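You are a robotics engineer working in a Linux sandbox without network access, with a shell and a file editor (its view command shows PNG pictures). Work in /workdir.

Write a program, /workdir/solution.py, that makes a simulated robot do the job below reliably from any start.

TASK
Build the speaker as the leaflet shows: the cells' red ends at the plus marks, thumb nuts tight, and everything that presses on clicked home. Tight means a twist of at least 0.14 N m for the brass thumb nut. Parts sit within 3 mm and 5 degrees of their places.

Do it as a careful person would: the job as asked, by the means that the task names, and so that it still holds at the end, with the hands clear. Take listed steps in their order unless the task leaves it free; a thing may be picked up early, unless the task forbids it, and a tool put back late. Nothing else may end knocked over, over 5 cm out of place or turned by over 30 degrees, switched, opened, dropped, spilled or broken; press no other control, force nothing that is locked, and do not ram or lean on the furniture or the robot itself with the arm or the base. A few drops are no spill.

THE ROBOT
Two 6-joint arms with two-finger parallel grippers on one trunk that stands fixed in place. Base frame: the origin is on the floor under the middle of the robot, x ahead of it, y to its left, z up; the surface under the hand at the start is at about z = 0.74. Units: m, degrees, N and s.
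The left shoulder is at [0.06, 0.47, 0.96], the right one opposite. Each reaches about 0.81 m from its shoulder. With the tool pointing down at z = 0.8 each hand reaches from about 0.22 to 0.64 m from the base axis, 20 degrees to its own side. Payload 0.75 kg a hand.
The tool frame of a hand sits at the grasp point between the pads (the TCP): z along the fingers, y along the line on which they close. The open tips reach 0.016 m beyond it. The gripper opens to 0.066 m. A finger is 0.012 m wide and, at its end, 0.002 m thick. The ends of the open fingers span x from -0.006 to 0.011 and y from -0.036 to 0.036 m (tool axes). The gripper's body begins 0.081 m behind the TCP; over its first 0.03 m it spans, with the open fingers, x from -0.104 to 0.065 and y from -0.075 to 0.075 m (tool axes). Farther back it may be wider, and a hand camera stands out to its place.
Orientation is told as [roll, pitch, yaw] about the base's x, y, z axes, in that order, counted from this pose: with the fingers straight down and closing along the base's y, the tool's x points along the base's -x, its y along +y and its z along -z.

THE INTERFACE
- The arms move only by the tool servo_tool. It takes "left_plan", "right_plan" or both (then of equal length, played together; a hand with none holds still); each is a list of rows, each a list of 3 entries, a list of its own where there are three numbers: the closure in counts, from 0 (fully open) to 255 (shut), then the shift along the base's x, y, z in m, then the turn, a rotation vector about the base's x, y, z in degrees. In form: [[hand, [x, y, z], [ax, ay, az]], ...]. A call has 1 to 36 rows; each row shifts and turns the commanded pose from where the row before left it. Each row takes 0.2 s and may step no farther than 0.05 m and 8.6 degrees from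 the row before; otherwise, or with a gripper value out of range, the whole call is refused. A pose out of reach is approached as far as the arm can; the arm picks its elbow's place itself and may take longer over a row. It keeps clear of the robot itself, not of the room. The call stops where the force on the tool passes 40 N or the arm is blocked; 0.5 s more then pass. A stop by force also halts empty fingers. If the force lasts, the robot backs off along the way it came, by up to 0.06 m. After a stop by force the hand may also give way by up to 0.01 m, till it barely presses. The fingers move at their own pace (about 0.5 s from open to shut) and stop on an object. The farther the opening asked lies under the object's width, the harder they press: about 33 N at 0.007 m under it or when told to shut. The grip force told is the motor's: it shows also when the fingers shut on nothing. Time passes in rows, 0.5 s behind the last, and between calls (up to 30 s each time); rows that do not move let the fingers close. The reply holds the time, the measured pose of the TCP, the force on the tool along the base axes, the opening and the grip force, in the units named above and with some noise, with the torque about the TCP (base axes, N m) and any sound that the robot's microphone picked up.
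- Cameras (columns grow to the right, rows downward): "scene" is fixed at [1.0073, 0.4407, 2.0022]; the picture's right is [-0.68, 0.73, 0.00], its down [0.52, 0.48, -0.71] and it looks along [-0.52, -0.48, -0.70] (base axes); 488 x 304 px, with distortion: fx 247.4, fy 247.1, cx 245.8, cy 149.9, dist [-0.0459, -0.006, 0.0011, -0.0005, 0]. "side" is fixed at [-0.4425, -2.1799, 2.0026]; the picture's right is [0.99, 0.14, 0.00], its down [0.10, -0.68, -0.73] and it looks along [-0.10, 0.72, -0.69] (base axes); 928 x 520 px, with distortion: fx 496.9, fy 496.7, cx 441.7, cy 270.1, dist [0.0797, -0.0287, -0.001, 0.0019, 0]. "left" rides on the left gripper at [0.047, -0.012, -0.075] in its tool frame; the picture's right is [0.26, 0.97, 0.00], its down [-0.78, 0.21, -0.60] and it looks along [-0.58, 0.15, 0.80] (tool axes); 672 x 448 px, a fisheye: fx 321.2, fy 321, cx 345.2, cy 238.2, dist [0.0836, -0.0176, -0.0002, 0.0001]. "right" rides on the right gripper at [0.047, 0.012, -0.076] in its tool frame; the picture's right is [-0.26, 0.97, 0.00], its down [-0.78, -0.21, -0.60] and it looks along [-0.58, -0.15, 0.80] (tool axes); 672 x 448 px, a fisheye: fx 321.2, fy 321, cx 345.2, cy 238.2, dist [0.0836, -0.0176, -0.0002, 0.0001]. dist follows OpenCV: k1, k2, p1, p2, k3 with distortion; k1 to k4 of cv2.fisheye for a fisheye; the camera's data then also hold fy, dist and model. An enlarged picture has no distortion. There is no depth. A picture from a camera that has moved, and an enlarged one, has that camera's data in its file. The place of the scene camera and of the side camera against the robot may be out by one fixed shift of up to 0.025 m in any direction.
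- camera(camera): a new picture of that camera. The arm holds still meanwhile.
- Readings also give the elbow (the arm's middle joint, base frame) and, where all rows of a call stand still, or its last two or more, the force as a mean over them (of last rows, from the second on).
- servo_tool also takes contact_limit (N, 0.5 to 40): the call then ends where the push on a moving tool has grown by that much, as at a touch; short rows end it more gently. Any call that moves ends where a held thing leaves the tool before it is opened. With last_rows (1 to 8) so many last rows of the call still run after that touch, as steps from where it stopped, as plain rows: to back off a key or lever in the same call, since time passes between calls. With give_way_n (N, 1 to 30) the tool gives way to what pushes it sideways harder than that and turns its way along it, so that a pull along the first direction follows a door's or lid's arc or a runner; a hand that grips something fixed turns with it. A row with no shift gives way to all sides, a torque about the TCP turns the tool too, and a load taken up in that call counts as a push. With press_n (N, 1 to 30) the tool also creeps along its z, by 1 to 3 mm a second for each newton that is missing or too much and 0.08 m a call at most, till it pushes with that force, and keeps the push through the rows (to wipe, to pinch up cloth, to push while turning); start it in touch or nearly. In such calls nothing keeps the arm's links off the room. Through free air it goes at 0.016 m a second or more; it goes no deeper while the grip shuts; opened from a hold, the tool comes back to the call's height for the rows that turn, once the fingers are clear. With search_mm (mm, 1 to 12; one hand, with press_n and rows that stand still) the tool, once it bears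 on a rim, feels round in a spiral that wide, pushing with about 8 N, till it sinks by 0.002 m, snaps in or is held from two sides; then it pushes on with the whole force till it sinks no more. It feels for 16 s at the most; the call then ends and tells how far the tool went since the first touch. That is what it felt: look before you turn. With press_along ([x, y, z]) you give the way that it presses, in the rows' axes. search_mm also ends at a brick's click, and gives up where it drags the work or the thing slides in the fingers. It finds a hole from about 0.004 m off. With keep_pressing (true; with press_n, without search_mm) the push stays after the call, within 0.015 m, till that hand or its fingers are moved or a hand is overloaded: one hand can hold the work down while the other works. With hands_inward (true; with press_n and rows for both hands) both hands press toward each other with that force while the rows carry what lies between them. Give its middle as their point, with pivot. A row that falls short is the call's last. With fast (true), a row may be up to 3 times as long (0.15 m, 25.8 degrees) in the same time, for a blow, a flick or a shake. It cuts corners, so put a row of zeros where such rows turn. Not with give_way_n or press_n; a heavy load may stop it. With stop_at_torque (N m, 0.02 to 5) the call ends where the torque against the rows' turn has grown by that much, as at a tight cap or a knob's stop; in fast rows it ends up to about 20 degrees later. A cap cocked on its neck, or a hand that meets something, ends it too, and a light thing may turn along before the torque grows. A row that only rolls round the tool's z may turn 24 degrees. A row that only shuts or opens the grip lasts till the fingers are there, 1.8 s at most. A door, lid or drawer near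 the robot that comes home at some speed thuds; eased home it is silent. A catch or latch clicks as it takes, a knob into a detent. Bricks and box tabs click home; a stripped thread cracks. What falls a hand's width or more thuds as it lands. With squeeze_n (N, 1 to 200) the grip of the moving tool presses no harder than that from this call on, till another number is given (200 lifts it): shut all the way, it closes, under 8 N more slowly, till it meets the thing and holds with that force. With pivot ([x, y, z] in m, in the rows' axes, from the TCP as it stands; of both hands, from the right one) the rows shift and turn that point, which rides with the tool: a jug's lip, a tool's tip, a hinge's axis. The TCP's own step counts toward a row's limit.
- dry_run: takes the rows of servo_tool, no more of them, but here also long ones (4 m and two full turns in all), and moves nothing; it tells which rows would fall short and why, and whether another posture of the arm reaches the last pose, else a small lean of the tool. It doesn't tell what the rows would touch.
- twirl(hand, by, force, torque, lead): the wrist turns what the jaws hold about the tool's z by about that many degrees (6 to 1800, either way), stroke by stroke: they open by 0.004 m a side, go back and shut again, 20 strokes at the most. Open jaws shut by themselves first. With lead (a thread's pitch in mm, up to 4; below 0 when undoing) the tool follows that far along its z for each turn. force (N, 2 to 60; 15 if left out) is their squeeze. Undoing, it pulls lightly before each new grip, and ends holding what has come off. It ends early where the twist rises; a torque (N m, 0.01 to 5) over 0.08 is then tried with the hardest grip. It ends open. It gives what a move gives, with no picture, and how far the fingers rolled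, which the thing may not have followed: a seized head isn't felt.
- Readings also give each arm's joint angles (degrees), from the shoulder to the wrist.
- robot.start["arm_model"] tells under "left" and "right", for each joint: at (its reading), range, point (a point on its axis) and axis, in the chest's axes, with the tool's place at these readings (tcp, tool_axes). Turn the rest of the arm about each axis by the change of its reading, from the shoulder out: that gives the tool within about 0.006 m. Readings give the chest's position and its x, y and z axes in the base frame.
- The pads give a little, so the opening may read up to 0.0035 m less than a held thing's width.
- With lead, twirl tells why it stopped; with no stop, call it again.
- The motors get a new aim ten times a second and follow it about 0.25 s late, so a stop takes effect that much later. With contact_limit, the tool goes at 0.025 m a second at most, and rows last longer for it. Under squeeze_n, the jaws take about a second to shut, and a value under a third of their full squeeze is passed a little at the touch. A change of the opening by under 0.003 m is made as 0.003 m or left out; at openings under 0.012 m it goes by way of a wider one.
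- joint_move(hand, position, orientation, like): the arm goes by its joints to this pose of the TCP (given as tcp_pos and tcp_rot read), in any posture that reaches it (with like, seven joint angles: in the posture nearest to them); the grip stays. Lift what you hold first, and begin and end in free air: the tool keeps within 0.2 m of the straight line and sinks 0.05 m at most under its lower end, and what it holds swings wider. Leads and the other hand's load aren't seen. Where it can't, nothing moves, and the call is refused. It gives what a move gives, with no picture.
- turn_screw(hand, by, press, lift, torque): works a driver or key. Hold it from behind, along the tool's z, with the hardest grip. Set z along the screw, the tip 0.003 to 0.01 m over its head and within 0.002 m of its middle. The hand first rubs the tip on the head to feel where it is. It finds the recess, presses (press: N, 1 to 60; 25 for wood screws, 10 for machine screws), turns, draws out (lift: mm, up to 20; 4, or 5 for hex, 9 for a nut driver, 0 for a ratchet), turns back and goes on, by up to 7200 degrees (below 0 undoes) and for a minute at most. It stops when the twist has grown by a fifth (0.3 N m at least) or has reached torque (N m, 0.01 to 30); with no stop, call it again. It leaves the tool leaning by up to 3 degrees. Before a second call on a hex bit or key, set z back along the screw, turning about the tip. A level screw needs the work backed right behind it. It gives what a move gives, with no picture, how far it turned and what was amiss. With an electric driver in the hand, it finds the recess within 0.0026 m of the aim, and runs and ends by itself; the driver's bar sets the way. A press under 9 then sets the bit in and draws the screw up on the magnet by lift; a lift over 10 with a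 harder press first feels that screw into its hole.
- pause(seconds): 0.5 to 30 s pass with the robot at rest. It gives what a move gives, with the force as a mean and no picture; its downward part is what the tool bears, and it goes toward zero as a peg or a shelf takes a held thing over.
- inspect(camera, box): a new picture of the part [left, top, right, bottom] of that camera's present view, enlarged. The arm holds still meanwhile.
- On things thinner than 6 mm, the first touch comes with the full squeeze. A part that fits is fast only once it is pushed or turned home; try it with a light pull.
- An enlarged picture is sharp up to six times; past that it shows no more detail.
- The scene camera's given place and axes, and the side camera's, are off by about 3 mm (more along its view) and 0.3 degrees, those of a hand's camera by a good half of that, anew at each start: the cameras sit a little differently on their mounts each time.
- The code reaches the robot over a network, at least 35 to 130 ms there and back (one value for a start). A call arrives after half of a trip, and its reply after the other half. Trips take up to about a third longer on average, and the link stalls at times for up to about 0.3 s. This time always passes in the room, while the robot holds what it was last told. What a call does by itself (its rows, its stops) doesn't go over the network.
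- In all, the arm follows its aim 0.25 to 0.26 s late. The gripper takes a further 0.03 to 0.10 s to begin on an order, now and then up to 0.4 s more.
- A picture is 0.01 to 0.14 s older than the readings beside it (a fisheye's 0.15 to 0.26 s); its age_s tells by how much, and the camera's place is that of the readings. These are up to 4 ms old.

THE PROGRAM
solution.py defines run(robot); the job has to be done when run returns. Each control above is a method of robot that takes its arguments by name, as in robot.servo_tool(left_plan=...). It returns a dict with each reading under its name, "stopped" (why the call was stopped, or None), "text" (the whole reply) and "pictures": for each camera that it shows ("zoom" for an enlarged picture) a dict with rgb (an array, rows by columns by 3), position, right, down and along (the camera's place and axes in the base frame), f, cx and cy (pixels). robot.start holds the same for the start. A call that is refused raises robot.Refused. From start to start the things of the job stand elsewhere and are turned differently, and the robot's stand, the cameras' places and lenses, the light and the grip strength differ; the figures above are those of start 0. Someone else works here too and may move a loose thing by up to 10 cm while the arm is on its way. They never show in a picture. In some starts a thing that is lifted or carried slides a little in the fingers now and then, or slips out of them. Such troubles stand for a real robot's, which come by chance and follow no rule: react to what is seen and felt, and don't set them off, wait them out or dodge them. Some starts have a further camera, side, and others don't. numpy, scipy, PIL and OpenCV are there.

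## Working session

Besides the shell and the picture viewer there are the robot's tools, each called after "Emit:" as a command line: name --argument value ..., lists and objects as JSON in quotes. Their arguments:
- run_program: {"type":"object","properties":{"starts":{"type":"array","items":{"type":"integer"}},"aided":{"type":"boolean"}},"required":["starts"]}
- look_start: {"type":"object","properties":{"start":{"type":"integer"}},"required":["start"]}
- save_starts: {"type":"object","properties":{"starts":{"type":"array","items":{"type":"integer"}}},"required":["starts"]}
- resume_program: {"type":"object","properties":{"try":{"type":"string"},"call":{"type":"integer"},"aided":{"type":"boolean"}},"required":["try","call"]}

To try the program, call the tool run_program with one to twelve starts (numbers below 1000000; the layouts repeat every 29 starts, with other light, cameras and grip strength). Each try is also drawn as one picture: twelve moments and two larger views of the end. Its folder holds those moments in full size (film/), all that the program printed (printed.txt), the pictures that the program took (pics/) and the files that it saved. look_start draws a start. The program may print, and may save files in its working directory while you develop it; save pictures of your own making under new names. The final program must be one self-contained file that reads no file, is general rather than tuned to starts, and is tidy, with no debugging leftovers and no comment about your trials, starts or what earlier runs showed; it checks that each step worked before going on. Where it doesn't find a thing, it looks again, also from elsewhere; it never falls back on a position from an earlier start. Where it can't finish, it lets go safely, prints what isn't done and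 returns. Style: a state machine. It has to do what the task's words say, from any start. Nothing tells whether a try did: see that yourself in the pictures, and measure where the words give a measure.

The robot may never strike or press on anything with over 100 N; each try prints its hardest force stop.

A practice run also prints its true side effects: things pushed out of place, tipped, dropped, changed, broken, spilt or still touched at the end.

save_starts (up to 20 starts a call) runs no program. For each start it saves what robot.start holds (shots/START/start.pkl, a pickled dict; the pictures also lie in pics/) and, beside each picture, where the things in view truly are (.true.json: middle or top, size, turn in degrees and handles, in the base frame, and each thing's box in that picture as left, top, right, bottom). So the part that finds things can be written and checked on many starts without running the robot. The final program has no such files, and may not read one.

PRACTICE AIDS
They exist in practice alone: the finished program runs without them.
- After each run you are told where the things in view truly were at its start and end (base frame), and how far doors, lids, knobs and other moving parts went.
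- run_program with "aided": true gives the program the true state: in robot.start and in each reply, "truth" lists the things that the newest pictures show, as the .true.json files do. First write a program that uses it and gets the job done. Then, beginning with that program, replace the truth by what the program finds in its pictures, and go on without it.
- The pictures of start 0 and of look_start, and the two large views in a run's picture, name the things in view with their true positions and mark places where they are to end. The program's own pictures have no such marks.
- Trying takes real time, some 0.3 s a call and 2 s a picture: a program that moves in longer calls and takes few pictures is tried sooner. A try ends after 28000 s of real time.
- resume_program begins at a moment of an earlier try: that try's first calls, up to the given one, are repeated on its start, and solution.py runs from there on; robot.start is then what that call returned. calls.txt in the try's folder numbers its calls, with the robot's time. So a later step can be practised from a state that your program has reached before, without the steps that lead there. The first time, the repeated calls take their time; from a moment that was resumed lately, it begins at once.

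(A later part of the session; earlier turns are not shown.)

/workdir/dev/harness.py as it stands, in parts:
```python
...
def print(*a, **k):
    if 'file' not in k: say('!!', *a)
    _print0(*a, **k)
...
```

View /tmp/a.png

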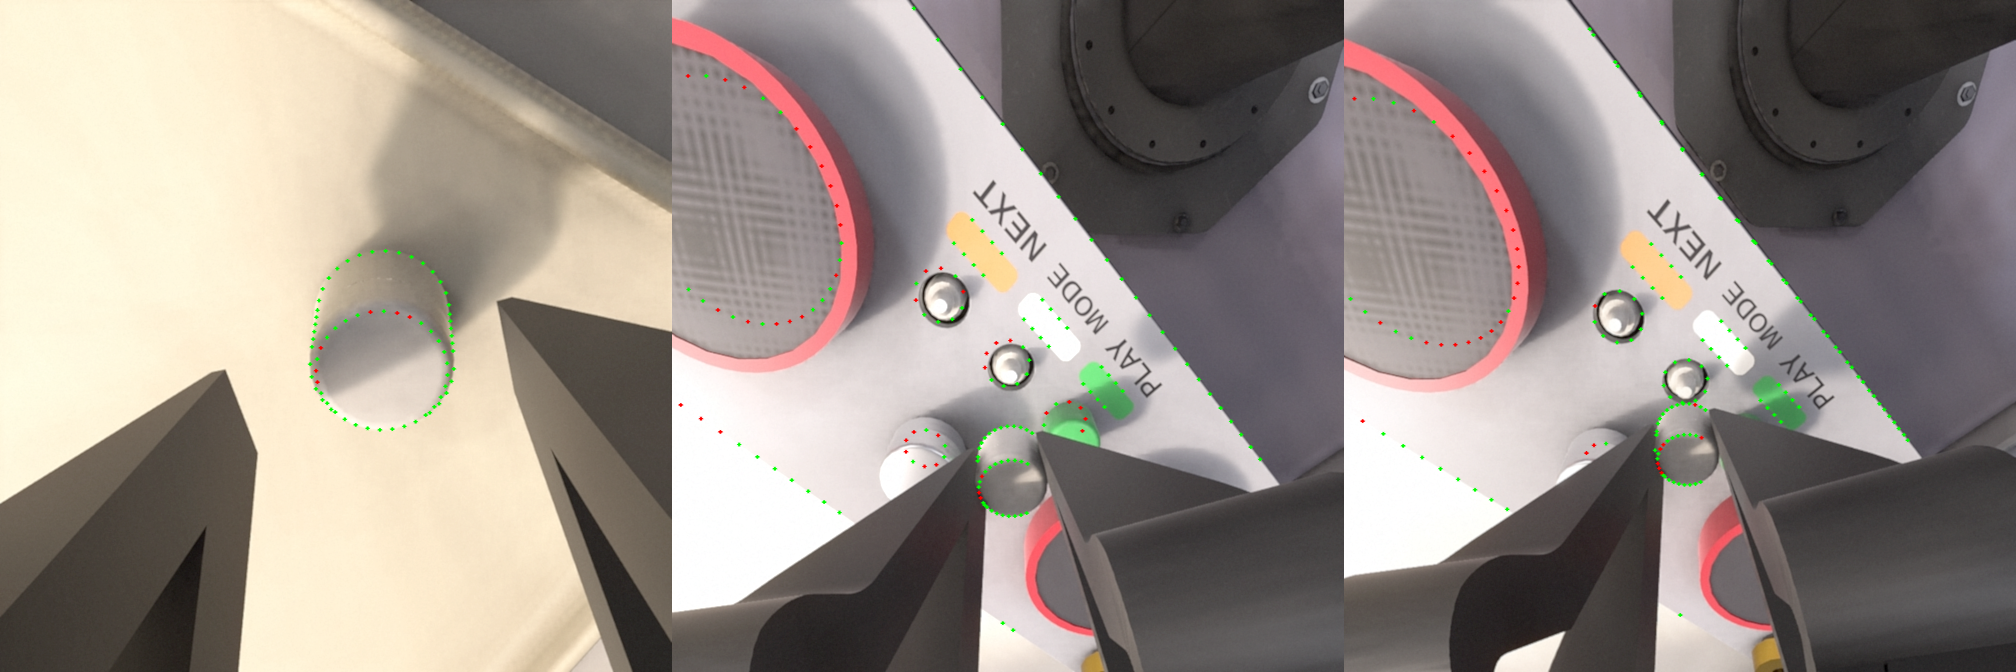

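```bash
cd /workdir; cat > /tmp/w5.py <<'EOF'
import glob,re,collections,numpy as np
np.set_printoptions(precision=1,suppress=True,linewidth=250)
lim={'cell':7.5,'amplifier board':3,'front panel':6,'tweeter':3,'grille':6,'thumb nut':6.5}; T=collections.defaultdict(list)
for f in sorted(glob.glob('/workdir/runs/0[23][0-9]_start*/log.txt')):
    if int(f.split('/')[-2][:3])<28: continue
    blocks=open(f).read().split('STATE ')
    for k,b in enumerate(blocks[1:],1):
        m=re.match(r'(\w+) call (\d+) step -?\d+ (.*) (left|right) t',b)
        if not m: continue
        st,nm=m.group(1),m.group(3)
        if st=='insert' and k+3<len(blocks) and blocks[k+1].startswith('press') and nm in lim:
            lf=[float(x) for x in re.findall(r'left (-?[\d.]+) miss',b)]
            if lf and lf[-1]>lim[nm]: print(f.split('/')[-2],nm,lf,[float(x) for x in re.findall(r'   left (-?[\d.]+)\n',blocks[k+1])],'snap' in blocks[k+1],[x.split()[0] for x in blocks[k+2:k+6]])
        if st in('pick','insert'):
            last=b[b.rindex(' view '):] if ' view ' in b else b[b.index('above'):] if 'above' in b else ''
            last=last.split(' left ')[0] if st=='insert' else last
            rows=re.findall(r' e \[([^\]]*)\] q \[([^\]]*)\]',last)[:2]
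            for e,q in rows:
                e=np.array(e.split(),float); q=np.array(q.split(),float); a=np.radians(q[0])
                T[st].append((abs(-np.sin(a)*e[0]+np.cos(a)*e[1]),abs(np.cos(a)*e[0]+np.sin(a)*e[1])))
for k,v in T.items(): v=np.array(v); print(k,len(v),'tang',np.percentile(v[:,0],[50,90,99,100]),'rad',np.percentile(v[:,1],[50,90,99,100]))
EOF
timeout 60 python3 /tmp/w5.py
```

```text
029_start2 cell [13.1, 12.6, 9.1] [6.3, 6.3, 2.4, -0.6] True ['check', 'choose', 'pick', 'place']
029_start8 cell [9.0] [7.4, 7.4, 7.4, 3.1] True ['check', 'choose', 'pick', 'place']
030_start2 amplifier board [5.6] [0.2] False ['check', 'choose', 'pick', 'place']
031_start12 cell [10.3] [4.7, 2.1, -0.3] True ['check', 'choose', 'pick', 'place']
031_start12 tweeter [5.1] [4.6, 4.5, 4.5, 4.5, 4.6, 4.5] False ['check', 'push', 'check', 'choose']
031_start22 grille [6.6] [6.6, 6.6, 6.5, 6.2, 5.9, 5.4] False ['check', 'push', 'check', 'choose']
031_start22 tweeter [6.7, 6.3, 5.1] [0.9, 0.9, 0.9, 0.8, -0.3] True ['check', 'choose', 'pick', 'place']
031_start7 grille [10.1, 7.2] [5.8, 5.7, 0.5] True ['check', 'choose', 'pick', 'place']
031_start9 grille [8.9, 9.3, 6.2] [6.2, 6.0, 6.0, 5.9, 5.3, 3.2] False ['check', 'push', 'check', 'choose']
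032_start29 grille [9.3, 7.6] [6.4, 1.0, -0.3] True ['check', 'choose', 'pick', 'place']
034_start16 tweeter [5.6] [5.7, 5.6, 5.2, 4.1, 1.7, 1.3] False ['check', 'push', 'check', 'choose']
034_start37 grille [8.7] [8.5, 8.0, 7.2, 1.8, 1.0, 0.9] False ['check', 'push', 'check', 'choose']
034_start68 grille [8.5] [8.3, 0.9, 0.8, 0.6, -0.4] True ['check', 'choose', 'pick', 'place']
035_start34 front panel [10.9] [10.9] False ['check', 'choose', 'pick', 'place']
035_start37 grille [8.7] [8.6, 8.2, 6.6, -3.4] True ['check', 'choose', 'pick', 'place']
035_start59 amplifier board [5.1] [4.8] False ['check', 'choose', 'pick', 'place']
035_start59 grille [7.8] [7.7, 7.6, 7.8, 7.5, -4.0] True ['check', 'choose', 'pick', 'place']
pick 1289 tang [ 0.5  1.6  5.3 14.6] rad [0.7 1.9 3.9 7.2]
insert 921 tang [0.4 1.2 1.9 2.7] rad [0.5 1.3 2.3 2.9]
```

```bash
cd /workdir; wc -l src/*.py; cat src/b2_kit.py
```

```text
    82 src/a_geom.py
   121 src/b1_shape.py
   223 src/b2_kit.py
   264 src/c_arm.py
   212 src/d_view.py
   161 src/e_eye.py
   210 src/f_plan.py
   286 src/g_bench.py
   597 src/h_job.py
  2156 total


# ---------------------------------------------------------------- the kit (mm; x along the speaker, y toward the knob)

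TABLE_Z = 0.74
TRAY_Z = TABLE_Z + 4 * MM
WALL_TOP, BOARD_SEAT, PANEL_SEAT = 44.1, 30.5, 45.9
PANEL_TOP = PANEL_SEAT + 4
STEM_SHOULDER = BOARD_SEAT + 20
STUD_PLACES = [(x, y) for x in (-117, 117) for y in (-41, 41)]
STUD_PROFILE = [(2.9, PANEL_SEAT, 0), (2.9, 59.0, 0), (1.95, 60.2, 1)]
STEM_PROFILE = [(4.95, 2.4, 1), (4.95, 20.0, 1), (2.7, 20.0, 0), (2.7, 24.5, 0), (1.4, 26.9, 1)]
SHAFT_PROFILE = [(4.2, 13.2, 1), (4.2, 20.0, 1), (2.7, 20.0, 0), (2.7, 24.5, 0), (1.4, 26.9, 1)]


def turned_shape(name, profile, circles=(), colours=(), count=32, bore=None):
    """An upright turned part. Circles are (radius, height) on its top, the first being its rim; bore is the radius
    of the hole in its underside."""
    radius = max(r for r, _, _ in profile)
    shape = Shape(name, (-radius, -radius, profile[0][1]), (radius, radius, profile[-1][1]), round_about=2)
    shape.lathe(profile, count=count)
    for k, (r, z) in enumerate(circles):
        shape.circle(0, 0, z, r, count if k == 0 else count // 2)
    del shape.lines[:1]
    if bore:
        shape.circle(0, 0, 0, bore, count // 2, top=False)
    for tone, r, z in colours:
        shape.colour(tone, ring_points(r, z + 0.2, 6))
    return shape


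def add_pins(shape):
    for x in (-42, 42):
        shape.lathe([(2.05, BOARD_SEAT, 0), (2.05, 35.6, 0), (0.8, 38.4, 1)], x, 22, 8)


def shell_shape():
    shape = Shape("shell", (-130, -55, 0), (130, 55, 60))
    shape.box(0, 0, 130, 55, 0, 5.5)
    shape.rectangle(0, 0, WALL_TOP, 130, 55, 6)
    shape.rectangle(0, 0, 2, 130, 55, 8, top=False)
    a, b = 6.75, 1.7
    plus = np.array([(a, -b), (a, b), (b, b), (b, a), (-b, a), (-b, b), (-a, b), (-a, -b), (-b, -b), (-b, -a), (b, -a), (b, -b)])
    for side in (-1, 1):
        shape.box(side * 128.75, 0, 1.25, 55, 0, WALL_TOP)
        shape.box(0, side * 53.75, 130, 1.25, 0, WALL_TOP)
        shape.mark(stroke((side * 127.5, -30, WALL_TOP), (side * 127.5, 30, WALL_TOP), 4), top=False)
        shape.mark(stroke((-100, side * 52.5, WALL_TOP), (100, side * 52.5, WALL_TOP), 10), top=False)
        row = side * 17.55
        shape.outline(plus + (side * 54, row), 5.7)
        shape.rectangle(-side * 54, row, 5.7, a, b)
        shape.box(0, row, 25, 4.9, 5, 9.2, 7)
        shape.colour("red", [(side * 54 + dx, row, 6) for dx in (-3, 0, 3)])
        for end in (-1, 1):
            for y in (6.4, 28.6):
                shape.box(end * 21, side * y, 3, 1.45, 5, 18.9, 6)
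            shape.box(end * 34.5, row, 1, 5, 5, 23.1, 4)
            shape.lathe([(3.8, 6, 0), (3.8, BOARD_SEAT, 1)], end * 42, side * 22, 8)
    for x, y in STUD_PLACES:
        shape.lathe([(7.5, 6, 0), (7.5, PANEL_SEAT, 1)], x, y, 10)
        shape.lathe(STUD_PROFILE, x, y, 10)
    add_pins(shape)
    shape.colour("dark", [(x, y, 45) for x in (-100, -50, 0, 50, 100) for y in (-49, 49)] + [(x, 0, 45) for x in (-122, 122)])
    return shape


def pins_shape():
    shape = Shape("pins", (-46, 18, BOARD_SEAT), (46, 26, 39))
    add_pins(shape)
    return shape


def panel_shape():
    shape = Shape("front panel", (-130, -55, 0), (130, 55, 4))
    shape.box(0, 0, 130, 55, 0, 4, 6)
    shape.rectangle(0, 0, 0, 130, 55, 6, top=False)
    for x, y in STUD_PLACES:
        shape.circle(x, y, 4, 3.6, 12)
    for side in (-1, 1):
        shape.circle(side * 114, 0, 4, 8, 24)
        shape.circle(side * 68, 0, 4, 23.5, 40)
    for x in (-24, 0, 24):
        shape.circle(x, -20, 4, 6.2, 10)
        for y in (-37.85, -31.25):
            shape.mark(stroke((x - 8, y, 4), (x + 8, y, 4), 4))
    shape.circle(0, 16, 4, 6.2, 10)
    shape.colour("green", [(x, -34.5, 4.2) for x in (-29, -24, -19)])
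    shape.colour("orange", [(x, -34.5, 4.2) for x in (19, 24, 29)])
    shape.colour("grey", [(x, y, 4.2) for x in (-95, 95) for y in (-42, 42)] + [(0, 42, 4.2)])
    return shape


def board_shape():
    shape = Shape("amplifier board", (-48, -30, 0), (48, 30, 27))
    shape.box(0, 0, 48, 30, 0, 2.4, 4)
    shape.rectangle(0, 0, 0, 48, 30, 10, top=False)
    for x in (-42, 42):
        shape.circle(x, 22, 2.4, 2.65, 10)
    for x in (-24, 0, 24):
        shape.lathe(STEM_PROFILE, x, -20, 8)
    shape.box(0, 16, 7.85, 7.85, 2.4, 13.2, 4)
    shape.rectangle(0, 16, 2.4, 7.85, 7.85, 5, top=False)
    shape.lathe(SHAFT_PROFILE, 0, 16, 8)
    for y in (-2, 10):
        shape.lathe([(3.85, 2.4, 0), (3.85, 10.8, 1)], 29, y, 10)
    shape.box(-29, 1, 6.9, 6.9, 2.4, 4.6, 4)
    shape.colour("green", [(x, y, 2.6) for x, y in ((-42, -12), (-42, 10), (-25, 22), (25, 24), (42, 8), (42, -22), (-12, -4), (12, -4))])
    shape.colour("blue", [(x, 16 + y, 13.4) for x in (-6, 6) for y in (-6, 6)])
    return shape


def cell_shape():
    shape = Shape("cell", (-32.5, -9, -9), (32.5, 9, 9), round_about=0)
    shape.lathe([(9, -32.5, 1), (9, 19.5, 1), (9, 32.3, 1)], count=28, rotation=turn((0, np.pi / 2, 0)))
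    shape.top_lines += [stroke((x, -6, 7.5), (x, 6, 7.5), 6) for x in (-32.5, 19.5, 32.3)]
    shape.colour("red", [(x, y, 8.4) for x in (23, 28) for y in (-4, 4)])
    shape.colour("blue", [(x, y, 8.4) for x in (-28, -8, 14) for y in (-4, 4)])
    return shape


def tray_shape():
    shape = Shape("tray", (-150, -135, 0), (150, 135, 10))
    for side in (-1, 1):
        shape.box(side * 148, 0, 4, 137, 0, 10)
        shape.box(0, side * 133, 152, 4, 0, 10)
    return shape


def fingers_shape(opening):
    """Both fingers, in the tool's frame."""
    shape = Shape("fingers", (-10, -42, -10), (13, 42, 17))
    for side in (-1, 1):
        def place(points):
            return (np.array(points, float) + (0, opening / MM / 2, 0)) * (1, side, 1)
        shape.block(place([(x, y, 16.4) for x in (-1.8, 8.7) for y in (0, 1.5)] + [(x, y, -32) for x in (-21, 19) for y in (0, 23.5)]))
        shape.block(place(box_corners((-30, 0, -62), (25, 33, -40))))
        shape.mark(stroke(*place([(8.7, 0, 16.4), (-1.84, 0, 16.4)]), 8))
        shape.mark(stroke(*place([(-1.84, 0.17, 16.4), (-11.7, 3.03, -10.4)]), 12))
        shape.mark(stroke(*place([(8.7, 0.62, 16.4), (14.22, 12.22, -10.4)]), 12))
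    return shape


def peg_shape(name, profile, lift):
    """What stands out of the panel of a stud, stem or shaft, from the panel's top."""
    profile = [(r, max(z + lift - PANEL_TOP, 0.0), crease) for r, z, crease in profile]
    return turned_shape(name, profile, [profile[-1][:2]], count=20)


SHELL, PINS, TRAY = shell_shape(), pins_shape(), tray_shape()
STUD = peg_shape("stud", STUD_PROFILE, 0)
STEM = peg_shape("stem", STEM_PROFILE, BOARD_SEAT)
SHAFT = peg_shape("shaft", SHAFT_PROFILE, BOARD_SEAT)
FLANGE = turned_shape("flange", [(26, 0, 1), (26, 11.2, 1)], [(26, 11.2), (23, 11.2)], count=40)


STANDING, LYING, UPTURNED = range(3)


class Part:
    """A kind of part and how it is held: the width between the pads, the spot (x, y) between them, how low the
    fingertips go, and the headings of the hand. entry is its way from the first touch to its seat, rest how high it
    lies in its tray, top where the fingertips can press on it. If it can topple, keel is the slope of its axis then,
    flank the tones of its side at some heights, if they differ from its top's, and sole those of its underside at
    some radii."""

    def __init__(self, shape, home, width, tips, entry, spot=(0, 0), headings=(0,), clicks=True, rest=0, top=None,
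                 keel=0, flank=(), sole=()):
        self.shape, self.name, self.home, self.clicks = shape, shape.name, home, clicks
        self.width, self.entry, self.rest = width * MM, entry * MM, TRAY_Z + rest * MM
        self.spot, self.headings = np.array([*spot, tips]) * MM, np.array(headings) * DEG
        self.round, self.topples = shape.round_about == 2, bool(sole)
        self.top = shape.corners[:, 2].max() if top is None else top * MM
        self.postures = [(shape, shift(z=rest * MM))]
        if self.topples:
            radii, heights = shape.lathes[0][0][:, :2].T
            flank = flank or [(shape.spots[0][1], z) for z in np.linspace(0, heights[-1], 5)[1:-1]]
            side = [(tone, [(np.interp(z, heights, radii) + 0.2, y, z) for y in (-2, 2)]) for tone, z in flank]
            underside = [(tone, ring_points(radius, -0.2, 6)) for tone, radius in sole]
            self.postures += [(shape.toppled(slope, spots), shape.resting(slope)) for slope, spots in ((keel * DEG, side), (-np.pi / 2, underside))]
            self.waist = heights[radii > radii.max() - 0.1].mean() * MM


def cap_part(name, tone):
    shape = turned_shape(name, [(7.5, 0, 1), (7.5, 12.7, 0), (6.8, 14.1, 1)], [(7.2, 13.6)], [(tone, 4.5, 14.1)], bore=3.05)
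    return Part(shape, "right", 15, 4, 7, sole=[(tone, 5.5), ("hole", 1.2)])


CELL = Part(cell_shape(), "left", 18, -4.5, 13, headings=(0, 180), rest=9, top=6.7)
BOARD = Part(board_shape(), "left", 15.7, 4.5, 8.2, (0, 16), (0, 90, 180, 270), clicks=False, rest=9, top=13.2)
PANEL = Part(panel_shape(), "left", 39.2, -2, 14, (-110.4, 0), (90, 270), clicks=False, rest=14)
NUT = Part(turned_shape("thumb nut", [(7, 0, 1), (7, 3, 1), (10.8, 3, 1), (10.8, 13, 1)], [(10.8, 13), (3.3, 13)],
                        [("yellow", 7.5, 13)], bore=3.3), "left", 21.5, 2.0, 10, clicks=False, sole=[("yellow", 5.5)])
DRIVER = Part(turned_shape("driver", [(14.8, 0, 1), (14.8, 11.8, 1), (22.8, 25.8, 0), (22.8, 27.8, 0), (26, 27.8, 1), (26, 39, 1)],
                           [(26, 39), (23, 39)], [("dark", 15, 39), *[("not red", r, 39) for r in (24.2, 24.5, 24.8)]], 40),
              "right", 52, 30, 27.8, clicks=False, keel=22, sole=[("dark", 9)],
              flank=[("dark", 3), ("dark", 6), ("dark", 9), ("not dark", 17), ("not dark", 23)])
GRILLE = Part(turned_shape("grille", [(29.6, 0, 1), (29.6, 15.9, 1)], [(29.6, 15.9), (26.35, 15.9)],
                           [("red", 28, 15.9)], 48), "right", 59.2, 4, 11.2)
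TWEETER = Part(turned_shape("tweeter", [(7.1, 0, 1), (7.1, 8.3, 0), (10.5, 8.3, 1), (10.5, 18.5, 0), (9.7, 19.5, 0)],
                            [(10.3, 19), (7, 19.5)], [("dark", 8.7, 19.5)]), "right", 21, 11.3, 8.3, sole=[("dark", 4)])
KNOB = Part(turned_shape("volume knob", [(11.5, 0, 1), (11.5, 16.8, 1), (10.7, 17.9, 1)], [(11.1, 17.4)],
                         [("grey", 7, 17.9)], bore=3.05), "right", 23, 5, 7, sole=[("grey", 7), ("hole", 1.2)])
GREEN_CAP, WHITE_CAP, ORANGE_CAP = cap_part("green cap", "green"), cap_part("white cap", "pale"), cap_part("orange cap", "orange")


class Step:
    """A part and its seat in the shell's frame; peg is the shape on the panel that it slips over."""

    def __init__(self, part, x, y, z, yaw=0.0, peg=None):
        self.part, self.peg = part, peg
        self.seat = frame(about_z(yaw * DEG), np.array([x, y, z]) * MM)
        self.done = self.fast = False
        self.tries = self.pushes = 0


def leaflet():
    return ([Step(CELL, 0, 17.5, 19), Step(CELL, 0, -17.5, 19, 180), Step(BOARD, 0, 0, BOARD_SEAT), Step(PANEL, 0, 0, PANEL_SEAT)]
            + [Step(NUT, x, y, PANEL_TOP, peg=STUD) for x, y in STUD_PLACES]
            + [Step(DRIVER, x, 0, PANEL_TOP - 27.8) for x in (-68, 68)]
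            + [Step(GRILLE, x, 0, PANEL_TOP, peg=FLANGE) for x in (-68, 68)]
            + [Step(TWEETER, x, 0, PANEL_TOP - 8.3) for x in (-114, 114)]
            + [Step(KNOB, 0, 16, STEM_SHOULDER, peg=SHAFT)]
            + [Step(cap, x, -20, STEM_SHOULDER, peg=STEM) for cap, x in ((GREEN_CAP, -24), (WHITE_CAP, 0), (ORANGE_CAP, 24))])
```

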